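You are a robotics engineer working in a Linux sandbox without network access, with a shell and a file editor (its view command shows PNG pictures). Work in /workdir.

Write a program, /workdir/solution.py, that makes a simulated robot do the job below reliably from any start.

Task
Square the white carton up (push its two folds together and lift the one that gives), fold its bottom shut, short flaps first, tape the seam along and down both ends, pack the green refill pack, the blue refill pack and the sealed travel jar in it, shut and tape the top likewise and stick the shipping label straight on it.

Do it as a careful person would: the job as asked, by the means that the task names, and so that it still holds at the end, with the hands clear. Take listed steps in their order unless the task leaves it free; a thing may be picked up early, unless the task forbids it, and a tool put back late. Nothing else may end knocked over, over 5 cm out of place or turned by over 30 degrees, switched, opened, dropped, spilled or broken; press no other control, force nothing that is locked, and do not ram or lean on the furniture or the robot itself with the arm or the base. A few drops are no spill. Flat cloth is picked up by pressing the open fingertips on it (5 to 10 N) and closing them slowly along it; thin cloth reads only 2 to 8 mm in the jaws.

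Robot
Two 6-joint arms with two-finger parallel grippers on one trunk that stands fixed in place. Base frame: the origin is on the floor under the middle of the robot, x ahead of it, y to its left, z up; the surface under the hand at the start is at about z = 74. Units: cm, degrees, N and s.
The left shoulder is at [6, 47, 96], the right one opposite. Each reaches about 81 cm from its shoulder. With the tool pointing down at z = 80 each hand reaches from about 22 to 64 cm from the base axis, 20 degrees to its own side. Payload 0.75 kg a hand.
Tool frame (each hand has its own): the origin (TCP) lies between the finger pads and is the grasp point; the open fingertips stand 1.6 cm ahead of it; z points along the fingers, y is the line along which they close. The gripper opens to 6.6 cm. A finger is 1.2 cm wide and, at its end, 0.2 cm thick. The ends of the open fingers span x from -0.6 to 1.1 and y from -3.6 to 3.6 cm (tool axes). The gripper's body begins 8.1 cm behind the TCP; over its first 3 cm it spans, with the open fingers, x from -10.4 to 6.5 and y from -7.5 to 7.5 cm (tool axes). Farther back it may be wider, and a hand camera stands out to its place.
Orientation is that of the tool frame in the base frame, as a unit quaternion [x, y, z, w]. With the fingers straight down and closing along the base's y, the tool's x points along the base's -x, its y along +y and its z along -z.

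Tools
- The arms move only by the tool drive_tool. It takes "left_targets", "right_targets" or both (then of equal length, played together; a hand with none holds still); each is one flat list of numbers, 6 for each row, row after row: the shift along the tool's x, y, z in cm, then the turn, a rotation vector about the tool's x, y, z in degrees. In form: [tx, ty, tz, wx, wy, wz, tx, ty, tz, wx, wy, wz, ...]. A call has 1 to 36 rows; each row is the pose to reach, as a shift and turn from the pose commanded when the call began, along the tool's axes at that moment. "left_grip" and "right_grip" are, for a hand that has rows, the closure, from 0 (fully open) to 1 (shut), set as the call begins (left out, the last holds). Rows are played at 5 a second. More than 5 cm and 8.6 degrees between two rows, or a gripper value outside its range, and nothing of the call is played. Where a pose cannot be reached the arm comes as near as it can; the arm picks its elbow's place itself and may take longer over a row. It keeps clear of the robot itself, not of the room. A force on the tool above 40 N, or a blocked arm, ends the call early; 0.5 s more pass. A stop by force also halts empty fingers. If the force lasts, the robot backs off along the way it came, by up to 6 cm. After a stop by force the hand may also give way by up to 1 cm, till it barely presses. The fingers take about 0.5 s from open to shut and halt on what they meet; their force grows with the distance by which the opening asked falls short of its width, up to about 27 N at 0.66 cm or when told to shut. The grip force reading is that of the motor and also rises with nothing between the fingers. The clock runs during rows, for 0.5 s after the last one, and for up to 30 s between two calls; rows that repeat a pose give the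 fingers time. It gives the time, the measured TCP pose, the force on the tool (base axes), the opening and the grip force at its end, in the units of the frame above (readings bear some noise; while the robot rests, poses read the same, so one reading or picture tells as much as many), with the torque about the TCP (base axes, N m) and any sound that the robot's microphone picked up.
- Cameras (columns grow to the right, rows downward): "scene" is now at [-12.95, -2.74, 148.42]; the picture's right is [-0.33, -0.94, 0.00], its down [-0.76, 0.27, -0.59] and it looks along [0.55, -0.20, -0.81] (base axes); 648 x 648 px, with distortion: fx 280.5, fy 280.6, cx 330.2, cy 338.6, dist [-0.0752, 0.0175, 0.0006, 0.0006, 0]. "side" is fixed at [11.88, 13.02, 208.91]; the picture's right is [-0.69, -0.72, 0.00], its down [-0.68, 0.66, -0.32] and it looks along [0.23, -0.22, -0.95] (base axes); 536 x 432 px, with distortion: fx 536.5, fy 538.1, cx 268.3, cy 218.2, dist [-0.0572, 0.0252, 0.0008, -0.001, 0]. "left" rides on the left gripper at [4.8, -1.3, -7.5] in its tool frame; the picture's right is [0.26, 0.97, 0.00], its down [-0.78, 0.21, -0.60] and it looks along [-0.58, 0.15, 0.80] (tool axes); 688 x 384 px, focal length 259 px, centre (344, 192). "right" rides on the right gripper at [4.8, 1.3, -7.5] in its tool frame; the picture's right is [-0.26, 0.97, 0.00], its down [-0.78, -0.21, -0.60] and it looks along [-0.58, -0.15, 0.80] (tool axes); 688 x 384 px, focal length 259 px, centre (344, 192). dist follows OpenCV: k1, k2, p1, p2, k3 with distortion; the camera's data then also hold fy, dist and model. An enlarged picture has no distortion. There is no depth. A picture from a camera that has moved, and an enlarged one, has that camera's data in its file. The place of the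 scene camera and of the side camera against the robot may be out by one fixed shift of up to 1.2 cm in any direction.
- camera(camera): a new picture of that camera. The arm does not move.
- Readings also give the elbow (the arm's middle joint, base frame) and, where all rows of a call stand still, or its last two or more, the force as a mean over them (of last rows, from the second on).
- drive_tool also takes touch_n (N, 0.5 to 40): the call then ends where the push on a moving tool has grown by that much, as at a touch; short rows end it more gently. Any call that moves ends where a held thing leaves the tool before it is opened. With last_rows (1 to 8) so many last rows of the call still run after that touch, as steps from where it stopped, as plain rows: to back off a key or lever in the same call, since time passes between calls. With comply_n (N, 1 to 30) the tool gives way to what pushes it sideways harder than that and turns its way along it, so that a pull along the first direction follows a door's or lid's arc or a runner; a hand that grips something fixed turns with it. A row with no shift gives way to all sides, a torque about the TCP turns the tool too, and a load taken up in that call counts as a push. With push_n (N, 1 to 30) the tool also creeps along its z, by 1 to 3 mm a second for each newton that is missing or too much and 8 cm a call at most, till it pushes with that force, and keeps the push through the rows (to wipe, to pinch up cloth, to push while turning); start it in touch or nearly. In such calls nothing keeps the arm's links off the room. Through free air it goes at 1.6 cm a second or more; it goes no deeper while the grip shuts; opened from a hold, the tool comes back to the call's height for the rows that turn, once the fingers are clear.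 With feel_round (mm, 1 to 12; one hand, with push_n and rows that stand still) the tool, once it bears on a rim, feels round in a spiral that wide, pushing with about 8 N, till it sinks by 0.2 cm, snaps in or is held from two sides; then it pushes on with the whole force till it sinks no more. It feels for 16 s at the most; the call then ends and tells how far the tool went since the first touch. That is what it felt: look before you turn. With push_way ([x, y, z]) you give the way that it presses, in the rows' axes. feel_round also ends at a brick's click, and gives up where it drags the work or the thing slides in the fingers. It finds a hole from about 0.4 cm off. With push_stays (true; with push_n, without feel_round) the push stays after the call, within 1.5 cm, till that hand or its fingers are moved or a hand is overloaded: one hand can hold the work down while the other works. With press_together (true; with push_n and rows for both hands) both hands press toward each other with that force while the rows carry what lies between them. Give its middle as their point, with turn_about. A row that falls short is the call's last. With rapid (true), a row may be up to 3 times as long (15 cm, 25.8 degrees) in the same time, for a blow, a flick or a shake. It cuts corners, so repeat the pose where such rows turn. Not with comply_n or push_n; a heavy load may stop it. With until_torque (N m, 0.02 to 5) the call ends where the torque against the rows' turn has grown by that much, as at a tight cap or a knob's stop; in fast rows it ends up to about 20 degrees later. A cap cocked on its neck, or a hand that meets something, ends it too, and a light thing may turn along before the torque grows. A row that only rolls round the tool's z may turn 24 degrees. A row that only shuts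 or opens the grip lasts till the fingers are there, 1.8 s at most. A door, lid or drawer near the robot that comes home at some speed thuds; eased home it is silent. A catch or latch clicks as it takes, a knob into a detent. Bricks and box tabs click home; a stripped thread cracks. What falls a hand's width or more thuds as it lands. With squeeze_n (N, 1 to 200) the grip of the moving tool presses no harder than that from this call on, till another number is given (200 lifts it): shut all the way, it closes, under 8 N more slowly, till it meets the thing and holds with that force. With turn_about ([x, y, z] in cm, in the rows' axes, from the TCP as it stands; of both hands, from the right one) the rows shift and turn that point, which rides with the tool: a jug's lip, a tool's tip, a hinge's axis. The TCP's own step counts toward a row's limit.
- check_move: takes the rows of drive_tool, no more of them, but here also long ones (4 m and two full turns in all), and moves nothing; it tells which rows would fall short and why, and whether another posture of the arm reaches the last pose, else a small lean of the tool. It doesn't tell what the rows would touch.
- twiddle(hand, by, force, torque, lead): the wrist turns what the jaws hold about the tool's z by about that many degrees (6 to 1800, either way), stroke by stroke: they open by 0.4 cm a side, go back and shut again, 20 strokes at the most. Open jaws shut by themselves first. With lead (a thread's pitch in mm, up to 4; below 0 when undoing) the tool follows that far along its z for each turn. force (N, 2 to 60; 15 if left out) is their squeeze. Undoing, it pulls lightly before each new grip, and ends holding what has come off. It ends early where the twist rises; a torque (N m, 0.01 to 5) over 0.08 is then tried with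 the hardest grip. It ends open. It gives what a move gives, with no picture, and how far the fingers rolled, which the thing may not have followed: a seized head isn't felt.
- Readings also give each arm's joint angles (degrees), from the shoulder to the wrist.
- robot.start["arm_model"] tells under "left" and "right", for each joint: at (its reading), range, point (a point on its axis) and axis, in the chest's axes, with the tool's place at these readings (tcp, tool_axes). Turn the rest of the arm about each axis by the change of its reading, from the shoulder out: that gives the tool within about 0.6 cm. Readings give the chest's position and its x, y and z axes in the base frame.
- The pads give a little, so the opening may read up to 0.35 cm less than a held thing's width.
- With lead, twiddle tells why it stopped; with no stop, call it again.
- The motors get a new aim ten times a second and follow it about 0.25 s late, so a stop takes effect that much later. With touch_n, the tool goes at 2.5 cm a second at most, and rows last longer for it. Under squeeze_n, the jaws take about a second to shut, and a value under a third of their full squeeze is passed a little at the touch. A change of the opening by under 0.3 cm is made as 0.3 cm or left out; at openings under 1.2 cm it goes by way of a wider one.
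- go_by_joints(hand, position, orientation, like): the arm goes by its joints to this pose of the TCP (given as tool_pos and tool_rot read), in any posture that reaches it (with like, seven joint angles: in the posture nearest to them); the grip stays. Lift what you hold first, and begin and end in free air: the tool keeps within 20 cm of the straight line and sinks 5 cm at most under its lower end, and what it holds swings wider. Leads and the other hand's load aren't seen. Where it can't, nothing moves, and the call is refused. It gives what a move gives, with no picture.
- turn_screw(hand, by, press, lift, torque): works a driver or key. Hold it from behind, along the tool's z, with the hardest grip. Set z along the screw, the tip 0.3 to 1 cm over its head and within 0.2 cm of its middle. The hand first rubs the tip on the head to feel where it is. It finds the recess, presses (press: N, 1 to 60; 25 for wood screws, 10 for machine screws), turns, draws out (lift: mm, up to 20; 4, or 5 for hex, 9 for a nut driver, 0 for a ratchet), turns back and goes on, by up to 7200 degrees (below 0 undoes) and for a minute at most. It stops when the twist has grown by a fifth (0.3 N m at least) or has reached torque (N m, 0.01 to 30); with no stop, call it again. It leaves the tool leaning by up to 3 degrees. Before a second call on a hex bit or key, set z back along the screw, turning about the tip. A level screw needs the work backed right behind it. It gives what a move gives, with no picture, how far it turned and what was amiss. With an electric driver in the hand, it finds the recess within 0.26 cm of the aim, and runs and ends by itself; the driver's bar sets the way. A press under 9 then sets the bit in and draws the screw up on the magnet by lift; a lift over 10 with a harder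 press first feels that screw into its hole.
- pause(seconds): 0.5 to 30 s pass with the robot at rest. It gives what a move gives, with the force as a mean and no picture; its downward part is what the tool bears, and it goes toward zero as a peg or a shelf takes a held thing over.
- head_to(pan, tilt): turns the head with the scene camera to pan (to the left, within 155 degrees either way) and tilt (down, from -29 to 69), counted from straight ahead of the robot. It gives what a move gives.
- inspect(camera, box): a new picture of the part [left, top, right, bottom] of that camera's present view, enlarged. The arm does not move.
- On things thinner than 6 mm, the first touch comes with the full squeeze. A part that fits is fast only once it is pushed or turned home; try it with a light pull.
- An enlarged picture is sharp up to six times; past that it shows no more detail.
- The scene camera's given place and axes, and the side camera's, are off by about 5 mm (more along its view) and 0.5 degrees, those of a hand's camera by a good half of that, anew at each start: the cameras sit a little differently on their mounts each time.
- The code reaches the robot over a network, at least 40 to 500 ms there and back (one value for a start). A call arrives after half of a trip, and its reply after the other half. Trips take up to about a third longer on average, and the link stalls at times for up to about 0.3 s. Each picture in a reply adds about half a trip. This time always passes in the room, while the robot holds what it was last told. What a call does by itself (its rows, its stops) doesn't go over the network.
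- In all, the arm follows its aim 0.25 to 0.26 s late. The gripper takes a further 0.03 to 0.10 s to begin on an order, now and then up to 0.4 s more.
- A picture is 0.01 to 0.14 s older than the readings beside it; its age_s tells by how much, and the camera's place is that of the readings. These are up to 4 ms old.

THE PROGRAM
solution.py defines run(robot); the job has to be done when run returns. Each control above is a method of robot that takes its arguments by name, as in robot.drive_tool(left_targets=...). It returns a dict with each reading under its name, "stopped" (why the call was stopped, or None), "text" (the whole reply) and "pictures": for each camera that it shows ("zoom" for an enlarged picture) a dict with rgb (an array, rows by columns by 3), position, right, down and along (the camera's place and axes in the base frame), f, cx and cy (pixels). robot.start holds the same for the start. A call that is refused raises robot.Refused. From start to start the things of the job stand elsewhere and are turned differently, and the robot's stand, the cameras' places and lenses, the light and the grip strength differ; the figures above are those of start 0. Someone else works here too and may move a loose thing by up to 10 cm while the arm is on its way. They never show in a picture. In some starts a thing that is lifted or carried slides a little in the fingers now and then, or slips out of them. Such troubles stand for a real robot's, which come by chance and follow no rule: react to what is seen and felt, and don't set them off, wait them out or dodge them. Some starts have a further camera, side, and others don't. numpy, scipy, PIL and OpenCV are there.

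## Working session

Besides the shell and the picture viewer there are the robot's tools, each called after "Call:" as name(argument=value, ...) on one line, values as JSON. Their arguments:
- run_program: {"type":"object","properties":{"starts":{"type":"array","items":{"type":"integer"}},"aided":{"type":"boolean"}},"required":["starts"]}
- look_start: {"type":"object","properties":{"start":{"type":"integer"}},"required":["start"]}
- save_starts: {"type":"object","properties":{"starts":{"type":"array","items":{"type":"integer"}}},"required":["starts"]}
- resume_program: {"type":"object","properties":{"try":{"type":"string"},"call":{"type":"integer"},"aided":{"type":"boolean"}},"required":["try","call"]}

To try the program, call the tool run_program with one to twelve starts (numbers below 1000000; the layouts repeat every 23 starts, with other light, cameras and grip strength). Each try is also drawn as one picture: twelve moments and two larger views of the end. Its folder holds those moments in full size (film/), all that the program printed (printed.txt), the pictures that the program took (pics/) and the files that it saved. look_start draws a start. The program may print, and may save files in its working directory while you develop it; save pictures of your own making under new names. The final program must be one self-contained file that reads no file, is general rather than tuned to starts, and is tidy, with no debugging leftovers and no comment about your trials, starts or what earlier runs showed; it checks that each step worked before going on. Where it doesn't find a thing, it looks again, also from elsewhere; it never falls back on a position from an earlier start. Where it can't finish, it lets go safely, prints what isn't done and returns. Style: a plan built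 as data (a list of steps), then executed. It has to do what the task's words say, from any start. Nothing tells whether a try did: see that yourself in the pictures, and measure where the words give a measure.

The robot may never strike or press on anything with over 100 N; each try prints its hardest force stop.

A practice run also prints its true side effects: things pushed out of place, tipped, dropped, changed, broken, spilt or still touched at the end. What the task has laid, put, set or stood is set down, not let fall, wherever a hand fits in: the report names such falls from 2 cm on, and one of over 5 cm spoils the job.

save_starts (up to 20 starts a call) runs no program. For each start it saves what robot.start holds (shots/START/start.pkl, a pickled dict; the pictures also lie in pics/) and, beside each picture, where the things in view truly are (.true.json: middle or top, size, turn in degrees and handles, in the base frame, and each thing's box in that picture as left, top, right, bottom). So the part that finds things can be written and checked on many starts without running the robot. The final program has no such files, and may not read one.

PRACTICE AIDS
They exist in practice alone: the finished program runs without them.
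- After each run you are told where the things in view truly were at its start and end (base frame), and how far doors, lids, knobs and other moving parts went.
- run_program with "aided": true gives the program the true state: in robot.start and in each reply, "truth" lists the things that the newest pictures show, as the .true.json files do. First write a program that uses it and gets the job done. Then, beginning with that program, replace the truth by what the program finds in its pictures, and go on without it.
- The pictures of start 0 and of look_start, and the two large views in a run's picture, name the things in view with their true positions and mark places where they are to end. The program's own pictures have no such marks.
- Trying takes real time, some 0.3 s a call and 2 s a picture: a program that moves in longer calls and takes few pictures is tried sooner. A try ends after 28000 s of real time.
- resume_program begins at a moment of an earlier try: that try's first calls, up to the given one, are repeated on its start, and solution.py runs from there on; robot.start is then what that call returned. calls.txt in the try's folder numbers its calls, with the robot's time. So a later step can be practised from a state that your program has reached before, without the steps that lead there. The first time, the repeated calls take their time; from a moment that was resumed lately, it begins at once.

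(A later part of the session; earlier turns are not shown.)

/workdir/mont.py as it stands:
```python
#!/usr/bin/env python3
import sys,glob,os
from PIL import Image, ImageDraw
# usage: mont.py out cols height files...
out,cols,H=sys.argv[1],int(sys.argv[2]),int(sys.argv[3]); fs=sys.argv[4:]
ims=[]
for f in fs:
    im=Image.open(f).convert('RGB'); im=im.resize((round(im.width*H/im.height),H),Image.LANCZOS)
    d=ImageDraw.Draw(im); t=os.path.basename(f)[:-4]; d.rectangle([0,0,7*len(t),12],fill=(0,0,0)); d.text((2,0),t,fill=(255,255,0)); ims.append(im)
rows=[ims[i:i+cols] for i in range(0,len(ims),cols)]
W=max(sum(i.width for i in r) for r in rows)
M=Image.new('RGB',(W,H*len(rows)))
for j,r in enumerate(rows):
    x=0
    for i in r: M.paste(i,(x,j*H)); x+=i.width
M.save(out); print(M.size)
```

```bash
cd /workdir; cat runs/031_start16/solution.py | sed -n '/^def run/,$p' | cut -c1-260 | grep -v RESUME; echo; cat runs/031_start16/printed.txt | cut -c1-210 | sed -e 's/v \[.*\] {/{/' | head -40; echo; cat dev/e19.py; cat runs/036_start16/printed.txt | cut -c1-200 | head -20
```

```text
def run(robot):
    b=bot(robot); b.cam('scene')
    C,u,v,off=[b.v[k] for k in('C','u','v','off')]; u0=rot(Z,-84)@X
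    rh=lambda p,t=35:tip('right',p,t,'v',u0)
    lh=lambda p,t=45:tip('left',p,t,'p',u0)
    def look(n): b.zoom('scene',C+u*0+Z*10,26,n); return boxframe(b)
    def arc(th,r=15,push=0): return C+u*(11+r*cs(th)-push)+Z*(r*sn(th)+0.35)+off
    b.go(right=rh(arc(90,13.5,1)),step=0.4)
    b.by(left=-u*5+Z*3); b.by(left=Z*17); sync(b,'left')
    C,u,v=flatframe(b)
    b.go(left=lh(C+u*1+Z*19)); b.go(left=lh(C+u*1+Z*13.5),step=1); p0=b.cmd['left'][0]; b.rep('t','left')
    b.by(right=Z*4,step=1); b.by(right=u*12+Z*8); sync(b,'right'); boxframe(b)
    b.go(left=[(p0-u*3,None),(p0-u*6-Z*1.5,None),(p0-u*7-Z*3.8,None)],step=0.7); look('over'); b.rep('t','left')
    b.go(left=[(p0-u*3,None),(p0+Z*6,None)],step=1); M,u,v=look('free'); b.r.pause(seconds=10); boxframe(b)
    b.mark('square')
    P=M-v*3; T=20
    def both(P,d,roll): return dict(left=lat('left',P-u*d,u,T,roll),right=lat('right',P+u*d,u,T,roll))
    b.by(left=-u*12); b.jgo(**both(P+Z*10,18,0)); b.go(**both(P,15,0)); b.rep('pre')
    b.go(**both(P,9.5,0),step=0.7); b.rep('pinch'); look('pinch')
    E=M+v*13.5-Z*7.5
    for A in ((10,20,30),(45,60),(75,90)):
        W=[both(E+rot(u,-a)@(P-E)+Z*1.0-v*15*a/90,9.5,-a) for a in A]
        b.go(left=[w['left'] for w in W],right=[w['right'] for w in W],step=1.5,turn=6); b.rep('turn'); look('t%d'%A[-1])
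    b.by(left=-Z*1.5,right=-Z*1.5,step=0.5); b.by(left=-u*6,right=u*6,step=0.7); look('stand'); b.mark('stand')


t t=154.2 l [38.41 -1.63 90.76] err [ 0.32 -0.56  2.13] [-2.1 -0.4  0.8] F [1.0, 0.5, 18.4] T [-0.03, 0.21, -0.24] w 0.0 q [48 29 91 55 31 13]
    box [38.05 -0.7  81.85] u [ 0.1  -0.99 -0.  ] yaw -84 {'bbf': 0, 'btf': 0, 'bw': 86, 'fbf': 0, 'ftf': 0, 'lbf': 0, 'ltf': 0, 'lw': 94, 'rbf': 0, 'rtf': 0, 'rw': 94}
    box [37.25  3.5  79.65] u [ 0.1  -0.99  0.  ] yaw -84 {'bbf': 0, 'btf': 0, 'bw': 45, 'ftf': 0, 'lbf': 0, 'ltf': 0, 'lw': 135, 'rbf': 0, 'rtf': 0, 'rw': 135}
t t=162.2 l [37.38  4.78 86.57] err [ 0.03 -1.11  1.74] [-2.1 -0.2  0.3] F [3.6, -3.8, 17.9] T [-0.21, 0.26, -0.3] w 0.0 q [ 43  26 106  75  30 -13]
    box [38.   -2.95 81.85] u [ 0.11 -0.99  0.  ] yaw -84 {'bbf': 0, 'btf': 0, 'bw': 94, 'fbf': 0, 'ftf': 0, 'lbf': 0, 'ltf': 0, 'lw': 86, 'rbf': 0, 'rtf': 0, 'rw': 86}
    box [38.   -2.95 81.85] u [ 0.11 -0.99 -0.  ] yaw -84 {'bbf': 0, 'btf': 0, 'bw': 94, 'fbf': 0, 'ftf': 0, 'lbf': 0, 'ltf': 0, 'lw': 86, 'rbf': 0, 'rtf': 0, 'rw': 86}
MARK square 150
pre t=185.4 l [32.9  13.49 81.96] err [-0.3   0.37 -0.44] [0.8 0.8 0.2] F [-3.5, 2.8, 4.9] T [0.29, -0.01, -0.03] w 0.0 q [  31   33  132  121   60 -166]
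pre t=185.4 r [ 36.28 -19.9   82.13] err [-0.56 -0.22 -0.27] [-0.4  1.   0.2] F [-5.6, -1.2, 4.8] T [0.19, 0.08, 0.21] w 0.0 q [  15   36  122   89   68 -155]
pinch t=187.7 l [34.03  8.55 81.76] err [ 0.23  0.9  -0.64] [0.9 0.7 1. ] F [-4.8, 5.6, 6.1] T [-0.09, -0.02, -0.12] w 0.0 q [  38   35  125  127   56 -162]
pinch t=187.7 r [ 36.07 -14.97  81.77] err [-0.16 -0.75 -0.63] [-0.9  0.9 -0.4] F [-6.5, -4.8, 4.8] T [0.06, 0.0, 0.25] w 0.0 q [  23   37  120   96   64 -154]
    box [38.15 -4.3  84.3 ] u [ 0.07 -0.96  0.27] yaw -86 {'bbf': 0, 'bw': 128, 'fbf': 0, 'ftf': 0, 'lbf': 0, 'ltf': 0, 'lw': 52, 'rbf': 1, 'rtf': 0, 'rw': 52}
turn t=190.9 l [34.3   8.15 88.98] err [-0.46  0.39 -1.66] [1.6 1.6 0.1] F [-0.6, 1.7, -7.9] T [-0.21, 0.04, -0.03] w 0.0 q [  38   22  124  116   49 -116]
turn t=190.9 r [ 36.72 -14.42  88.98] err [-0.47 -0.31 -1.66] [-1.2  1.9 -0.1] F [-0.8, -0.5, -8.6] T [-0.08, -0.05, -0.21] w 0.0 q [  23   26  119   90   64 -109]
    box [40.4 -3.7 88.7] u [ 0.2  -0.95  0.24] yaw -78 {'bbf': 0, 'bw': 127, 'fbf': 0, 'ftf': 0, 'lbf': 0, 'ltf': 0, 'lw': 53, 'rbf': 1, 'rtf': 0, 'rw': 53}
turn t=193.7 l [38.37  8.62 92.35] err [-0.15  0.44 -1.59] [1.4 1.7 0.4] F [-2.3, 2.3, -4.1] T [0.04, 0.05, 0.1] w 0.0 q [ 33  21 117 105  48 -74]
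turn t=193.7 r [ 40.72 -14.09  92.9 ] err [-0.23 -0.4  -1.04] [-1.   1.2 -0.2] F [-7.4, -3.2, -1.3] T [-0.04, -0.07, -0.27] w 0.0 q [ 21  25 109  84  65 -68]
    box [44.6  -3.25 90.2 ] u [ 0.29 -0.94  0.17] yaw -73 {'bbf': 0, 'bw': 128, 'fbf': 0, 'ftf': 0, 'lbf': 0, 'ltf': 0, 'lw': 52, 'rbf': 1, 'rtf': 0, 'rw': 52}
turn t=196.6 l [42.55  8.92 91.84] err [-0.2   0.27 -0.56] [0.5 0.5 0.2] F [-8.2, 4.1, 5.1] T [0.15, -0.03, 0.22] w 0.0 q [ 29  26 109 101  51 -42]
turn t=196.6 r [ 45.07 -13.73  91.6 ] err [-0.11 -0.51 -0.8 ] [-0.6  0.3 -0.1] F [-10.7, -5.1, 3.0] T [-0.15, -0.22, -0.16] w 0.0 q [ 20  32  99  82  67 -36]
    box [48.45 -2.9  88.15] u [ 0.36 -0.93  0.  ] yaw -69 {'bbf': 0, 'bw': 133, 'fbf': 0, 'ftf': 3, 'lbf': 0, 'ltf': 0, 'lw': 47, 'rbf': 2, 'rtf': 0, 'rw': 47}
    box [43.15 -0.15 81.45] u [ 0.53 -0.85  0.  ] yaw -58 {'bbf': -1, 'btf': 0, 'bw': 110, 'ftf': 1, 'lbf': 0, 'ltf': 0, 'lw': 70, 'rbf': 1, 'rtf': 0, 'rw': 70}
MARK stand 179

def run(robot):
    b=bot(robot); b.cam('scene')
    M,u,v=boxframe(b,True)
    M1=V(36,-7,87.5)
    def look(n): b.zoom('scene',(M+M1)/2+Z*4,30,n); return boxframe(b)
    b.by(left=-u*22+Z*5)
    G=M-v*11.3+Z*7.4; a=rot(Z,25)@v; R=rot(np.cross(Z,a),15)@frame(a,-Z)
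    b.jgo(right=(G-R[:,2]*5+Z*10,R),rg=0.2); b.go(right=(G-R[:,2]*5,R)); b.go(right=(G,R),step=1.5,hold=1); b.grip('right',1); b.rep('g','right')
    def pose(f,a,up):
        Q=rot(Z,-6*f)@rot(u,-a); return (M+(M1-M)*f+Z*up+Q@(G-M),Q@R)
    b.go(right=pose(0,0,12),step=1.5,hold=2); look('up'); b.rep('g','right')
    b.go(right=[pose(0.5,45,10),pose(1,85,7)],step=1.5,turn=5,hold=2); m,_,w=look('p'); b.rep('g','right')
    a=85+np.degrees(np.arcsin(w[0])); b.go(right=pose(1,a,7),turn=3,hold=2); m,_,w=look('p'); b.rep('g','right')
    b.by(right=-Z*(m[2]-87.5+0.5),step=0.7); look('down'); b.rep('d','right')
    b.grip('right',0.3); b.by(right=Z*8); M,u,v=look('stand'); b.mark('stand')
    w=np.cross(Z,u); H=M+Z*5.6
    def fl(h,al,r=5.5,t=None):
        s=-1 if h=='left' else 1
        p=H+s*u*(10.6-r*sn(al)+0.5*cs(al))+Z*(r*cs(al)+0.5*sn(al))
        return tip(h,p,np.interp(al,[0,90,135],[35,25,8]),'p',u)
    def both(al,**k): return dict(left=fl('left',al,**k),right=fl('right',al,**k))
    W=both(-30); b.jgo(left=(W['left'][0]+Z*6,W['left'][1]),right=(W['right'][0]+Z*6,W['right'][1]),lg=1,rg=1); b.go(**W)
    for A in((-15,0,15,30),(45,60),(75,90),(105,120),(135,145)):
        W=[both(x) for x in A]; b.go(left=[x['left'] for x in W],right=[x['right'] for x in W],step=1); b.rep('f'); look('f%d'%A[-1])
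    b.by(left=Z*14,right=Z*14,step=1.5); look('free'); b.mark('short')
g t=192.1 r [26.75 -4.34 89.03] err [-0.02 -0.14 -0.22] [-0.   0.1 -0.1] F [-0.8, -3.7, 3.5] T [0.45, -0.41, 0.02] w 0.76 q [  83   26  125 -118   58   64]
    box [36.75 -4.25 90.4 ] u [ 0.11 -0.98  0.19] yaw -84 v [ 0.98  0.07 -0.2 ] {'bbf': 1, 'btf': 0, 'bw': 101, 'fbf': 0, 'ftf': 1, 'lbf': 0, 'ltf': 0, 'lw': 79, 'rbf': 0, 'rtf': 0, 'rw': 79}
g t=194.8 r [26.77 -4.56 99.31] err [ 0.   -0.36 -1.94] [-2.1  0.8 -0.6] F [-0.6, 1.4, -9.4] T [0.08, -0.14, -0.09] w 0.25 q [  83    9  122 -103   51   38]
    box [ 34.35 -10.85  91.55] u [ 0.13 -0.98  0.14] yaw -82 v [-0.02 -0.14 -0.99] {'bbf': -3, 'btf': 0, 'bw': 99, 'fbf': 0, 'lbf': 0, 'ltf': 0, 'lw': 81, 'rbf': 0, 'rtf': 0, 'rw': 81}
g t=200.7 r [ 42.41  -7.02 105.33] err [ 0.02 -0.06 -1.07] [-1.1  0.5  0.2] F [-16.1, -12.2, -9.3] T [0.15, -0.37, -0.15] w 0.25 q [ 39  35  42  25  96 -52]
    box [ 34.3 -10.8  90.9] u [ 0.13 -0.98  0.14] yaw -82 v [-0.02 -0.15 -0.99] {'bbf': -3, 'btf': 0, 'bw': 99, 'fbf': 0, 'lbf': 0, 'ltf': 0, 'lw': 81, 'rbf': 0, 'rtf': 0, 'rw': 81}
g t=203.0 r [ 42.41  -6.92 104.66] err [ 0.26  0.04 -1.87] [-1.4  1.9  0. ] F [16.0, 12.1, 5.1] T [-0.03, 0.16, 0.15] w 0.25 q [ 39  35  44  25  95 -52]
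    box [ 34.55 -11.2   89.2 ] u [ 0.13 -0.98  0.13] yaw -82 v [-0.04 -0.13 -0.99] {'bbf': -1, 'btf': 0, 'bw': 99, 'fbf': 0, 'lbf': 0, 'ltf': 0, 'lw': 81, 'rbf': 0, 'rtf': 0, 'rw': 81}
d t=205.9 r [ 42.79  -7.38 102.79] err [ 0.64 -0.42  0.16] [ 0.1  0.  -0.7] F [10.7, 5.1, 16.6] T [-0.47, 0.09, 0.09] w 0.25 q [ 38  32  53  25  87 -56]
    box [ 34.1 -12.2  87.6] u [ 0.16 -0.99 -0.  ] yaw -81 v [-0. -0. -1.] {'bbf': -1, 'btf': 0, 'bw': 99, 'fbf': 0, 'lbf': 0, 'ltf': 0, 'lw': 81, 'rbf': 0, 'rw': 81}
MARK stand 185
f t=217.9 l [32.94 -2.57 98.63] err [ 0.3   0.62 -0.94] [1.1 0.5 0.5] F [-6.8, 12.6, -1.8] T [-0.24, -0.11, 0.09] w 0.0 q [57 24 77 15 52 61]
f t=217.9 r [ 35.47 -21.87  98.93] err [-0.09 -0.66 -0.64] [-0.8  0.8 -0.6] F [-7.3, -6.7, -1.1] T [0.03, 0.25, 0.09] w 0.0 q [ 26   1 108  33  66   5]
    box [ 31.6 -12.4  87.6] u [ 0.59 -0.81 -0.  ] yaw -54 v [-0. -0. -1.] {'bbf': -1, 'btf': 0, 'bw': 131, 'fbf': -2, 'lbf': 5, 'ltf': 0, 'lw': 49, 'rbf': 4, 'rtf': 0, 'rw': 49}
f t=220.3 l [33.25 -4.97 96.96] err [ 0.24  0.47 -0.83] [0.9 0.4 0.7] F [-7.2, 13.1, -1.4] T [-0.32, -0.12, 0.01] w 0.0 q [59 30 67 12 57 64]
f t=220.3 r [ 35.11 -19.57  97.15] err [-0.08 -0.61 -0.64] [-0.6  1.2 -0.5] F [-8.8, -6.1, -1.0] T [0.08, 0.29, 0.09] w 0.0 q [ 30   4 107  30  62  10]
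    box [ 32.8 -12.2  87.6] u [ 0.72 -0.69  0.  ] yaw -44 v [-0. -0. -1.] {'bbf': -2, 'btf': 0, 'bw': 151, 'fbf': -1, 'ftf': -1, 'lbf': 2, 'lw': 29, 'rbf': 4, 'rtf': 0, 'rw': 29}
f t=222.9 l [33.4  -6.16 94.92] err [ 0.22  0.34 -0.23] [0.4 0.4 0.4] F [-6.7, 15.5, 4.1] T [-0.43, -0.01, 0.01] w 0.0 q [60 35 62 10 60 66]
f t=222.9 r [ 35.21 -18.26  95.01] err [ 0.19 -0.36 -0.14] [-0.2  0.2 -0.7] F [-0.8, -3.2, 4.1] T [0.08, 0.27, 0.03] w 0.0 q [ 34   6 107  27  58  13]
    box [ 33.9  -12.25  87.6 ] u [ 0.82 -0.57  0.  ] yaw -35 v [-0. -0. -1.] {'bbf': -2, 'btf': -1, 'bw': 159, 'fbf': -2, 'ftf': -1, 'lbf': 3, 'lw': 21, 'rbf': 3, 'rtf': 0, 'rw': 21}
```

```bash
cd /workdir; ls; ls dev; cat dev/lib1.py; cat mk.sh res.sh last.sh
```

```text
__pycache__
dev
last.sh
mk.sh
mont.py
pics
res.sh
runs
shots
solution.py
start0
tmp
e1.py
e10.py
e11.py
e12.py
e13.py
e14.py
e15.py
e16.py
e17.py
e18.py
e19.py
e2.py
e20.py
e21.py
e22.py
e23.py
e24.py
e25.py
e26.py
e27.py
e28.py
e29.py
e3.py
e30.py
e31.py
e32.py
e33.py
e34.py
e35.py
e36.py
e37.py
e38.py
e39.py
e4.py
e40.py
e41.py
e42.py
e43.py
e44.py
e45.py
e46.py
e47.py
e48.py
e49.py
e5.py
e50.py
e6.py
e7.py
e8.py
e9.py
gun0.py
kin.py
lay.py
lib0.py
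lib1.py
viz.py
x0.py
x1.py
x2.py
x3.py
import numpy as np
from scipy.spatial.transform import Rotation as Rot
np.set_printoptions(precision=2, suppress=True, linewidth=160)
X,Y,Z=np.eye(3)
def unit(v):
    v=np.asarray(v,float); return v/np.linalg.norm(v)
def frame(z,y):
    z=unit(z); y=np.asarray(y,float); y=unit(y-z*(y@z)); return np.column_stack([np.cross(y,z),y,z])
def rot(axis,deg):
    x,y,z=unit(axis); a=np.radians(deg); K=np.array([[0,-z,y],[z,0,-x],[-y,x,0]])
    return np.eye(3)+np.sin(a)*K+(1-np.cos(a))*K@K
def rotvec(R): return np.degrees(Rot.from_matrix(R).as_rotvec())
DOWN=frame(-Z,Y)
SH={'left':np.array([6,47,96.]),'right':np.array([6,-47,96.])}
SG={'left':np.array([-1,1,1,-1,1,-1.]),'right':np.ones(6)}
LO=np.array([-175,-104,2,-175,-105,-175.]); HI=np.array([175,70,178,175,126,175.])
UP,FORE,HAND,BEND=30.594,30.0,19.97,11.31
TOOL=frame(X,Y)
def chain(h,q):
    q=np.array(q,float)*SG[h]
    R=rot(Z,q[0]); e=SH[h]+R@rot(Y,q[1]+BEND)@Z*UP
    R=R@rot(Y,q[1]+q[2]-90); w=e+R@X*FORE
    R=R@rot(X,q[3])@rot(Y,q[4])@rot(X,q[5])
    return e,w,w+R@X*HAND,R@TOOL
def fk(h,q): return chain(h,q)[2:]
def ik(h,p,R):
    w=np.array(p,float)-R[:,2]*HAND-SH[h]
    r=np.hypot(w[0],w[1]); d=np.hypot(r,w[2]); c=(d*d-UP*UP-FORE*FORE)/(2*UP*FORE)
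    if abs(c)>1: return []
    g=np.arccos(c); q0=np.degrees(np.arctan2(w[1],w[0]))
    q1=np.degrees(np.arctan2(r,w[2])-np.arctan2(FORE*np.sin(g),UP+FORE*np.cos(g)))-BEND
    q2=np.degrees(g)+BEND
    M=(rot(Z,q0)@rot(Y,q1+q2-90)).T@R@TOOL.T
    out=[]
    for s in(1,-1):
        q4=s*np.degrees(np.arccos(np.clip(M[0,0],-1,1)))
        q3=np.degrees(np.arctan2(s*M[1,0],-s*M[2,0])); q5=np.degrees(np.arctan2(s*M[0,1],s*M[0,2]))
        out.append(np.array([q0,q1,q2,q3,q4,q5])*SG[h])
    return out
def margin(q): return min((q-LO).min(),(HI-q).min())
import cv2, time
from PIL import Image
def project(p,P):
    P=np.asarray(P,float)-p['position']
    a=P@p['right']/(P@p['along']); b=P@p['down']/(P@p['along'])
    if 'dist' in p:
        k1,k2,p1,p2,k3=p['dist']; r2=a*a+b*b; g=1+k1*r2+k2*r2*r2
        a,b=a*g+2*p1*a*b+p2*(r2+2*a*a), b*g+p1*(r2+2*b*b)+2*p2*a*b
    return np.stack([p['f']*a+p['cx'],p.get('fy',p['f'])*b+p['cy']],-1)
def V(*a): return np.array(a,float)
class Bot:
    def __init__(s,robot):
        s.r=robot; s.last=robot.start; s.cmd={h:s.pose(h) for h in('left','right')}; s.cams=dict(robot.start.get('pictures') or {}); s.tr={}; s.note(robot.start); s.k=0
    def note(s,r):
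        for t in r.get('truth',[]) or []: s.tr[t['name'].replace('white carton ','')]=dict(t,time=r.get('time',s.last['time']))
    def pose(s,h): return np.array(s.last[h+'_tool_pos']),Rot.from_quat(s.last[h+'_tool_rot']).as_matrix()
    def q(s,h): return np.delete(s.last[h+'_joint angles'],2)
    def rows(s,h,path):
        p0,R0=s.cmd[h]
        return [float(x) for p,R in path for x in (*(R0.T@(p-p0)),*rotvec(R0.T@R))]
    def play(s,paths,lg=None,rg=None,**kw):
        N=max(len(p) for p in paths.values())
        paths={h:p+[p[-1]]*(N-len(p)) for h,p in paths.items()}
        for h in paths:
            q=s.q(h)
            for i,(p,R) in enumerate(paths[h]):
                c=ik(h,p,R)
                if not c: raise RuntimeError(('unreachable',h,i,p))
                q=min(c,key=lambda k:np.abs(k-q).sum())
                if margin(q)<0: raise RuntimeError(('limit',h,i,q))
        for a in range(0,N,36):
            args=dict(kw)
            for h in paths: args[h+'_targets']=s.rows(h,paths[h][a:a+36])
            if lg is not None: args['left_grip']=lg
            if rg is not None: args['right_grip']=rg
            s.last=s.r.drive_tool(**args); s.note(s.last)
            extra=[l for l in s.last['text'].split('\n') if not l.startswith(('stops so far','time','left_','right_','left joints','right joints','chest','head'))]
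            extra=[l for l in extra if 'changed by as much' not in l]
            if extra: print('TEXT',extra)
            if s.last['stopped'] or 'out of reach' in s.last['text']:
                for h in paths: s.cmd[h]=s.pose(h)
                break
            for h in paths: s.cmd[h]=paths[h][a:a+36][-1]
        return s.last
    def go(s,left=None,right=None,step=3.0,turn=7.0,hold=0,**kw):
        way={h:w for h,w in(('left',left),('right',right)) if w is not None}
        for h in way:
            if isinstance(way[h],tuple): way[h]=[way[h]]
        n=len(next(iter(way.values()))); paths={h:[] for h in way}; cur={h:s.cmd[h] for h in way}
        for i in range(n):
            tg={h:(np.array(way[h][i][0],float) if way[h][i][0] is not None else cur[h][0], way[h][i][1] if way[h][i][1] is not None else cur[h][1]) for h in way}
            k=max(1,*[int(np.ceil(max(np.linalg.norm(tg[h][0]-cur[h][0])/step,np.linalg.norm(rotvec(cur[h][1].T@tg[h][1]))/turn))) for h in way])
            for h in way:
                w=rotvec(cur[h][1].T@tg[h][1])
                for j in range(1,k+1):
                    paths[h].append((cur[h][0]+(tg[h][0]-cur[h][0])*j/k, cur[h][1]@Rot.from_rotvec(np.radians(w)*j/k).as_matrix()))
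                cur[h]=tg[h]
        for h in way: paths[h]+= [paths[h][-1]]*hold
        return s.play(paths,**kw)
    def by(s,left=None,right=None,**kw):
        return s.go(left=None if left is None else (s.cmd['left'][0]+left,None),right=None if right is None else (s.cmd['right'][0]+right,None),**kw)
    def grip(s,h,g,**kw): return s.go(**{h:(None,None),h[0]+'g':g},hold=4,**kw)
    def rep(s,tag='',hs=('left','right')):
        if isinstance(hs,str): hs=[hs]
        for h in hs:
            p,R=s.pose(h)
            print(tag,'t=%.1f'%s.last['time'],h[0],p,'err',p-s.cmd[h][0],np.round(rotvec(R@s.cmd[h][1].T),1),'F',s.last[h+'_contact_force'],'T',s.last[h+'_ft_torque'],'w',s.last[h+'_width'],'q',np.round(s.q(h)).astype(int))
    def save(s,p,name):
        import json
        s.k+=1; n='v%02d_%s'%(s.k,name); Image.fromarray(p['rgb']).save(n+'.png')
        json.dump({k:(v.tolist() if hasattr(v,'tolist') else v) for k,v in p.items() if k!='rgb'},open(n+'.json','w'))
    def cam(s,c,name=None):
        r=s.r.camera(camera=c); s.note(r); s.cams[c]=r['pictures'][c]
        if name: s.save(s.cams[c],name)
        return s.cams[c]
    def zoom(s,c,P,half,name=None):
        p=s.cam(c) if c in('left','right') or c not in s.cams else s.cams[c]
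        u,v=project(p,P); d=(np.array(P)-p['position'])@p['along']; h=p['f']*half/d
        H,W=p['rgb'].shape[:2]; hw=h*W/H
        u=np.clip(u,hw,W-hw); v=np.clip(v,h,H-h)
        r=s.r.inspect(camera=c,box=[int(max(0,u-hw)),int(max(0,v-h)),int(min(W,u+hw)),int(min(H,v+h))]); s.note(r)
        z=r['pictures']['zoom']
        if name: s.save(z,name)
        return z
    def show(s,*names):
        for n in names:
            t=s.tr.get(n)
            if t: print('    ',n,{k:v for k,v in t.items() if k in('centre','yaw','tilt','handles','now','time','size','pivot')})
    def angles(s):
        print('    ',' '.join('%s=%d'%(''.join(w[:2] if i==0 else w[0] for i,w in enumerate(n.split())),t['now']) for n,t in sorted(s.tr.items()) if 'now' in t and t['time']>=s.last['time']-0.01), [(t['centre'],t['yaw'],t['tilt']) for n,t in s.tr.items() if n=='white carton'])

    def best(s,h,p,R,q=None,home=False):
        q=s.q(h) if q is None else q
        c=[k for k in ik(h,p,R) if margin(k)>0]
        if not c: print('!! no posture',h,p,ik(h,p,R)); raise SystemExit
        return min(c,key=lambda k:-k[4] if home else np.abs(k-q).sum())
    def jpath(s,h,qs,step=3.0,turn=7.0):
        q=s.best(h,*s.cmd[h]) if abs(s.q(h)[4])>8 else s.q(h); path=[]
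        for k in qs:
            S=[fk(h,q+(k-q)*t) for t in np.linspace(0,1,11)]
            n=int(np.ceil(max(1,np.abs(k-q).max()/10,*[10*max(np.linalg.norm(A[0]-B[0])/step,np.linalg.norm(rotvec(A[1].T@B[1]))/turn) for A,B in zip(S,S[1:])])))
            path+=[fk(h,q+(k-q)*j/n) for j in range(1,n+1)]; q=k
        return path
    def jgo(s,left=None,right=None,step=3.0,turn=7.0,**kw):
        return s.play({h:s.jpath(h,[s.best(h,*w,home=True)],step,turn) for h,w in(('left',left),('right',right)) if w is not None},**kw)
    def mark(s,name,**v):
        import pickle
        pickle.dump(dict(n=s.r.n,cmd=s.cmd,tr=s.tr,v=v),open('mark_%s.pkl'%name,'wb')); print('MARK',name,s.r.n)
class Count:
    def __init__(s,r,n=0): s._r=r; s.n=n; s.start=r.start; s.Refused=r.Refused
    def __getattr__(s,k):
        f=getattr(s._r,k)
        def g(**kw):
            s.n+=1; return f(**kw)
        return g
def bot(robot):
    import pickle,base64
    st=pickle.loads(base64.b64decode(RESUME)) if 'RESUME' in globals() else None
    b=Bot(Count(robot,st['n'] if st else 0)); b.v={}
    if st: b.cmd=st['cmd']; b.tr=st['tr']; b.v=st['v']
    return b
#!/bin/bash
cat "$@" > /workdir/solution.py
python3 -m py_compile /workdir/solution.py
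#!/bin/bash
# res.sh run mark [offset]: embed a saved state
python3 - "$1" "$2" "${3:-0}" <<'P'
import sys,base64,pickle,glob
f=glob.glob('/workdir/runs/%s*/mark_%s.pkl'%(sys.argv[1],sys.argv[2]))[0]; d=pickle.load(open(f,'rb')); d['n']+=int(sys.argv[3])
open('/workdir/solution.py','a').write('\nRESUME=%r\n'%base64.b64encode(pickle.dumps(d)).decode()); print(f.split('/')[-2],'call',d['n'])
P
#!/bin/bash
# last.sh lines cols height [glob]
d=$(ls -d /workdir/runs/* | tail -1); head -${1:-0} $d/printed.txt | cut -c1-250
rm -f /workdir/tmp/m.png; [ -n "$2" ] && python3 /workdir/mont.py /workdir/tmp/m.png $2 $3 $d/${4:-v*}.png
```

```bash
cd /workdir; cat dev/x0.py dev/x1.py dev/x2.py dev/x3.py dev/gun0.py
```

```text
def cs(a): return np.cos(np.radians(a))
def sn(a): return np.sin(np.radians(a))
def things(b,name):
    return [t for t in b.r.camera(camera='side')['truth'] if t['name']==name]
def flatframe(b):
    b.cam('side'); b.cam('scene')
    t=b.tr.get('white carton')
    if t: u=rot(Z,t['yaw'])@X; C=np.array(t['centre'])
    else:
        t=b.tr['left wall']; u=unit((np.array(t['pivot'])-np.array(t['centre']))*[1,1,0]); C=np.array(t['centre'])+u*3.5
    C[2]=74; return C,u,np.cross(Z,u)
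def clear(b):
    T=things(b,'refill pack')+things(b,'sealed travel jar')
    spots=[V(46,30,0),V(54,30,0),V(36,34,0)]
    T=sorted(T[:2],key=lambda t:-t['centre'][0])[::-1]+T[2:]
    for t,s in zip(T[::-1],spots[::-1]):
        c=np.array(t['centre']); jar='jar' in t['name']
        a=rot(Z,t['yaw'])@X if not jar else -Y
        if a[1]>0: a=-a
        R=frame(-Z,np.cross(Z,a)); P=c+Z*(3 if jar else 0.8)
        b.go(left=(P*[1,1,0]+Z*92,R),lg=0); b.go(left=(P,R),step=2,hold=1); b.grip('left',1)
        R2=frame(-Z,X); s=s+Z*(P[2]+0.3)
        b.go(left=[(P*[1,1,0]+Z*93,R),(s*[1,1,0]+Z*93,R2),(s,R2)]); b.grip('left',0); b.go(left=(s*[1,1,0]+Z*93,R2))
def sync(b,h):
    p,R=b.pose(h)
    b.last=b.r.go_by_joints(hand=h,position=[float(x) for x in p],orientation=[float(x) for x in Rot.from_matrix(R).as_quat()],like=b.last[h+'_joint angles']); b.cmd[h]=(p,R)
def touch(b,h,d,dist,F=5,step=0.3):
    d=unit(d); p0,R=b.cmd[h]
    b.go(**{h:(p0+d*dist,R)},step=step,touch_n=F)
    if b.last['stopped']: b.cmd[h]=(p0+d*((b.pose(h)[0]-p0)@d),R)
    return bool(b.last['stopped'])
def drag(b,C1,yaw1):
    C,u,v=flatframe(b); u1=rot(Z,yaw1)@X
    def P(C,u,z): return (C+u*9+Z*(z+1.6),frame(-Z,-u))
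    b.go(right=P(C,u,10),rg=0); b.go(right=P(C,u,3),step=2); touch(b,'right',-Z,4); z=b.pose('right')[0][2]-1.6-74
    b.go(right=P(C,u,z-1.5),step=0.5); b.rep('press','right')
    b.go(right=P(C1,u1,z-1.5),step=1,turn=3); b.rep('dragged','right'); b.go(right=P(C1,u1,10))
    print('drag',z,C1,yaw1,flatframe(b)[0],b.tr['white carton']['yaw'])
def tip(h,p,tilt,mode,u,off=0):
    v=np.cross(Z,u); s=1 if h=='left' else -1
    z=-Z*cs(tilt)+s*u*sn(tilt)
    R=frame(z,v*s) if mode=='v' else frame(z,np.cross(z,-v))
    return np.array(p)-1.6*z+off*R[:,1],R
def boxframe(b,quiet=False):
    b.cam('side'); t0=b.last['time']; T={}
    for c in('side','scene'):
        for t in b.r.camera(camera=c)['truth']: T[t['name'].replace('white carton ','')]=t
    g=lambda n:np.array(T[n]['centre']) if n in T else None
    F,B,L,R=g('white carton'),g('back wall'),g('left wall'),g('right wall')
    w=[T[n] for n in('left wall','back wall','right wall') if n in T]
    ang={''.join(x[0] for x in n.split()):round(t['now']) for n,t in sorted(T.items()) if 'now' in t}
    fl=[n for n in T if n.endswith('flap')]
    ax=None
    for n in fl:
        if n.startswith(('front','back')): ax=np.array(T[n]['axis'])*(1 if (n.startswith('front'))==('top' in n) else -1)
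    v=-np.array(T['left wall']['axis']) if 'left wall' in T else -np.array(T['back wall']['axis'])
    M=(F+B)/2 if F is not None and B is not None else (L+R)/2 if L is not None and R is not None else (F+np.cross(ax,v)*7.5 if F is not None else B-np.cross(ax,v)*7.5)
    if not quiet: print('    box',M,'u',ax,'yaw %.0f'%np.degrees(np.arctan2(ax[1],ax[0])),'v',v,ang)
    b.T=T
    return M,unit(ax),unit(v)
def lat(h,p,u,tilt,roll):
    s=1 if h=='left' else -1
    z=s*u*cs(tilt)-Z*sn(tilt); up=unit(Z-z*(Z@z)); R=frame(z,np.cross(z,-up))
    return np.array(p)-1.6*z,rot(z*s,roll)@R
def feasible(b,h,path,q=None):
    out=[]
    for q in ik(h,*path[0]):
        if q[4]<0: continue
        m=margin(q)
        for p,R in path[1:]:
            c=ik(h,p,R)
            if not c: return -99
            q=min(c,key=lambda k:np.abs(k-q).sum()); m=min(m,margin(q))
        out.append(m)
    return max(out) if out else -99
def hinge(b,name):
    M,u,v=boxframe(b,True); T=b.T
    opp={'left':'right','right':'left','front':'back','back':'front'}; s,e,_=name.split()
    t=T.get(name) or T[' '.join([opp[s],e,'flap'])]; H=np.array(t['pivot']); a=np.array(t['axis'])
    if name not in T: H[:2]=2*M[:2]-H[:2]
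    n=unit(np.cross(Z,a)); n*=np.sign(n@(M-H))
    return H,n
def fold(b,name,lam=45,end=100,look=None,along=0,lean=10):
    H,n=hinge(b,name); H=H-n*0.17; r=5.3 if name.startswith(('left','right')) else 5.0
    a=np.cross(Z,n); a*=np.sign(a@(H-SH['right'])); H=H+a*along
    def pose(al,lam,s,gap=0,down=0.5):
        d=Z*cs(al)+n*sn(al); z=-(Z*cs(lam)+n*sn(lam)); y=n*cs(lam)-Z*sn(lam); z=z*cs(lean)-np.cross(y*s,z)*sn(lean)
        return H+d*r+y*gap/2-z*1.6-Z*down,frame(z,y*s)
    P1=lambda s:[pose(x,x,s) for x in np.linspace(0,lam,4)]
    P2=lambda s:[pose(x,l,s,3.2) for x,l in zip(np.linspace(lam+5,end,4),np.linspace(lam-3,20,4))]
    s=max((1,-1),key=lambda s:min(15,feasible(b,'right',P1(s)+P2(s)))-pose(0,0,s)[1][:,0]@a); print(name,s,'%.0f'%feasible(b,'right',P1(s)+P2(s)))
    p,R=pose(0,0,s,down=0); b.jgo(right=(p+Z*4,R),rg=0.2); b.go(right=(p+Z*0.5,R),step=1.5); b.grip('right',1,squeeze_n=200)
    b.go(right=P1(s),step=0.8,turn=4); boxframe(b)
    b.go(right=P2(s),step=0.8,turn=4,rg=0.5); boxframe(b); b.rep('p2','right')
    p,R=b.cmd['right']; b.go(right=(p+Z*12-n*2,R),step=2)
def overfold(b,name):
    H,n=hinge(b,name); r=5.5
    def pose(al,s):
        return H+r*(Z*cs(al)+n*sn(al))+0.6*(Z*sn(al)-n*cs(al))+Z*1.6,frame(-Z,np.cross(Z,n)*s)
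    P=lambda s:[pose(x,s) for x in(50,70,90,110,125,140,152,165)]
    s=max((1,-1),key=lambda s:feasible(b,'right',P(s))); print(name,s,'%.0f'%feasible(b,'right',P(s)))
    p,R=pose(50,s); b.jgo(right=(p+Z*7,R),rg=1); b.go(right=P(s),step=1); boxframe(b); b.rep('p3','right')
    b.go(right=[pose(100,s),(p+Z*7,R)],step=2); boxframe(b)
def top(b,quiet=False):
    M,u,v=boxframe(b,quiet); u=unit(u*[1,1,0])
    if u[1]>0: u=-u
    return M+Z*6.05,u,np.cross(Z,u)
def tipat(p,z,y,off=0,gap=0):
    R=frame(z,y); return np.array(p)-1.6*R[:,2]+unit(y)*gap/2-0.25*R[:,0],R
def shift(b,xy,yaw):
    O,u,w=top(b,True); u1=rot(Z,yaw)@X; w1=np.cross(Z,u1); O1=V(*xy,O[2])
    P=lambda O,w,d:(O+w*7.33+Z*d,frame(-Z,-w))
    b.jgo(right=P(O,w,12),rg=0.2); b.go(right=P(O,w,5.5),step=2); b.grip('right',1,squeeze_n=200)
    b.go(right=P(O1,w1,5.8),step=1,turn=3,hold=2); b.grip('right',0.2); b.go(right=P(O1,w1,12)); return top(b)
def seq(b,h,paths,**kw): pass
def pinchfold(b,name,lam=48,along=2.5):
    H0,n=hinge(b,name); H0=H0-n*0.17; r=5.3
    def pose(al,lam,s,gap=0,down=0.5):
        d=Z*cs(al)+n*sn(al); z=-(Z*cs(lam)+n*sn(lam)); y=n*cs(lam)-Z*sn(lam); R=frame(z,y*s)
        return H0-R[:,0]*along+d*r+y*gap/2-z*1.6-Z*down,R
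    P1=lambda s:[pose(x,x,s) for x in np.linspace(0,lam,5)]
    P2=lambda s:[pose(x,l,s,3.2) for x,l in zip(np.linspace(lam+5,100,4),np.linspace(lam-5,10,4))]
    s=max((1,-1),key=lambda s:feasible(b,'right',P1(s)+P2(s))); print(name,s,'%.0f'%feasible(b,'right',P1(s)+P2(s)),'mount',-pose(0,0,s)[1][:,0])
    p,R=pose(0,0,s,down=0); b.jgo(right=(p+Z*4,R),rg=0.2); b.go(right=(p+Z*0.5,R),step=1.5); b.grip('right',1,squeeze_n=200)
    b.go(right=P1(s),step=0.8,turn=4); boxframe(b)
    b.go(right=P2(s),step=0.8,turn=4,rg=0.5); boxframe(b); b.rep('p2','right')
    p,R=b.cmd['right']; b.go(right=(p+Z*13-n*2,R),step=2)
class Box:
    def __init__(s,b): s.b=b; s.see()
    def see(s,name=None):
        if name: s.b.zoom('scene',s.O,20,name)
        s.O,s.u,s.w=top(s.b)
    def look(s,name=None):
        if name: s.b.zoom('scene',s.O,20,name)
        boxframe(s.b)
    def B(s,a,c,d): return s.O+s.u*a+s.w*c+Z*d
    def E(s,e,a,c,d,g=6.6,lam=0,el=38,side=None):
        u,w=s.u,s.w; side=side or e
        R=rot(u,side*lam)@frame(-e*u*cs(el)-Z*sn(el),-e*w)
        return s.B(e*a,side*c,d)-R[:,1]*g/2*side*e-1.6*R[:,2],R
    def fork(s,a,si,h,g,lam,outer=False,m=1):
        u,w=s.u,s.w; up=Z*cs(lam)-w*sn(lam); n=w*cs(lam)+Z*sn(lam); R=frame(-up,n*m)
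        return s.B(a,7.33-si,h)+n*g/2*(-1 if outer else 1)+up*1.6,R
def G(g): return float(np.clip(1-g/6.6,0,1))
def EP(K,e,a,s,h,lam,el=38,off=0):
    """tips' middle at a along, s inward of the hinge, h up; off: the named point lies off cm outward of the middle"""
    u,w=K.u,K.w; R=rot(u,e*lam*K.sg)@frame(-e*u*cs(el)-Z*sn(el),-e*w)
    return K.B(e*a,e*(7.33-s),h)+R[:,1]*off-1.6*R[:,2],R@rot(Z,180 if e>0 else 0)
Box.sg=1
def gunstate(b,K=None,tag=''):
    b.cam('side'); b.cam('scene'); t=b.tr['blue tape gun']; H=np.array(t['handles'][0]); d=unit(np.array(t['centre'])-H)
    p,R=b.pose('right'); y=unit(R[:,1]-d*(d@R[:,1])); a=d*cs(10.5)-y*sn(10.5); bb=y*cs(10.5)+d*sn(10.5); P=H+a*23.15-bb*3.8
    p0,R0=b.cmd['right']; Rg=frame(a,bb)
    if K is not None:
        q=P-K.O; print(tag,'roller u %.1f w %.1f h %.1f lean %.0f side %.0f'%(q@K.u,q@K.w,q[2],np.degrees(np.arctan2(-a@K.u,-a[2])),np.degrees(np.arcsin(a@K.w))),'F',b.last['right_contact_force'],'err',p-p0,'old' if t['time']<b.last['time']-.01 else '')
    return Rg.T@(p0-P),Rg.T@R0
def GP(K,a,c,h,lean,T):
    Rg=frame(-Z*cs(lean)-K.u*sn(lean),-K.u*cs(lean)+Z*sn(lean))
    return K.B(a,c,h)+Rg@T[0],Rg@T[1]
def guntrue(b):
    for c in('scene','side'):
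        b.cam(c); t=b.tr['blue tape gun']
        if t['time']>=b.last['time']-.01: break
    H=np.array(t['handles'][0]); d=unit(np.array(t['centre'])-H)
    p,R=b.pose('right'); y0=unit(R[:,1]-d*(d@R[:,1])); best=None
    for ph in np.arange(-15,15.1,0.25):
        y=rot(d,ph)@y0; a=d*cs(10.5)-y*sn(10.5); bb=y*cs(10.5)+d*sn(10.5); n=np.cross(a,bb)
        e=((np.degrees(np.arctan2(a[1],a[0]))-t['yaw']+180)%360-180)**2*(a[0]**2+a[1]**2)+(np.degrees(np.arccos(n[2]))-t['tilt'])**2+0.003*ph*ph
        if best is None or e<best[0]: best=(e,ph,a,bb)
    e,ph,a,bb=best
    return H+a*23.15-bb*3.8,frame(a,bb),ph,e
def gunstate(b,K=None,tag=''):
    P,Rg,ph,e=guntrue(b); p0,R0=b.cmd['right']; p,R=b.pose('right'); a=Rg[:,2]; n=Rg[:,0]
    if K is not None:
        q=P-K.O; K.q=V(q@K.u,q@K.w,q[2]); print(tag,'roller u %.1f w %.1f h %.1f lean %.0f tilt %.1f yaw %.1f'%(*K.q,np.degrees(np.arctan2(-a@K.u,-a[2])),np.degrees(np.arcsin(n[2])),np.degrees(np.arcsin(n@K.u))),'(ph %.1f e %.1f)'%(ph,e),'F',b.last['right_contact_force'],'err',p-p0)
    return Rg.T@(p0-P),Rg.T@R0
def SP(K,e,a,h,el,m,c=0,gap=0):
    """jaws in the upright plane along the carton; the inner fingertip at a, h"""
    z=-e*K.u*cs(el)-Z*sn(el); y=-e*K.u*sn(el)+Z*cs(el)
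    return K.B(e*a,c,h)-y*gap/2-z*1.6,frame(z,y*m)
def pick(b,h,f):
    S=[(feasible(b,h,f(m)),m) for m in(1,-1)]; print(h,[(round(s),m,-f(m)[0][1][:,0]) for s,m in S]); return f(max(S)[1])
def gunpose(b):
    b.tr.pop('blue tape gun',None)
    for c in('side','scene','right'):
        b.cam(c)
        if 'blue tape gun' in b.tr: break
    else: print('    gun not seen'); return None,None
    t=b.tr['blue tape gun']; H=np.array(t['handles'][0]); C=np.array(t['centre']); print('    gun',H,C-H,t['yaw'],t['tilt']); return H,C
def pickgun(b):
    H,C=gunpose(b)
    a=rot(Z,b.tr['blue tape gun']['yaw'])@X; bb=np.cross(Z,a)
    def tool(p): return frame(rot(bb,p)@a,bb)
    R=tool(90); P=H
    b.go(right=(P+Z*10,R),rg=0.2)
    b.go(right=(P,R),step=1.5)
    b.grip('right',1)
    N=H+a*24-Z*2.9
    def at(th): return N+rot(bb,th)@(P-N)
    b.go(right=[(at(t)+Z*1.5-a*t/70*(H[0]-24),tool(90-t/70*25)) for t in range(10,71,10)],step=1.5)
    b.by(right=[0,0,4],step=1)
    b.go(right=(V(34,-50,104),DOWN),step=1.5,turn=4); gunpose(b)
O=V(0,-3.8,23.15)
def gun(roller,lean,yaw=0,side=0):
    R=rot(Z,yaw)@rot(Y,side)@rot(X,lean)@DOWN; return np.array(roller)-R@O,R
def press(b,h,d,F,step=0.4,n=14):
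    d=unit(d)
    for i in range(n):
        b.by(**{h:d*step})
        if -np.array(b.last[h+'_contact_force'])@d>F: break
    b.rep('press',h)

def seek(b,h,d,step=0.5,n=16,back=0.0,verbose=False):
    d=unit(d); b.by(**{h:d*1.2},step=0.6); S=[b.pose(h)[0]@d]
    for i in range(n):
        b.by(**{h:d*step}); S.append(b.pose(h)[0]@d)
        if len(S)>2 and S[-1]-S[-3]<step*0.9: break
    print('seek',h,np.diff(S)); b.rep('seek',h)
    return b.pose(h)[0]
```

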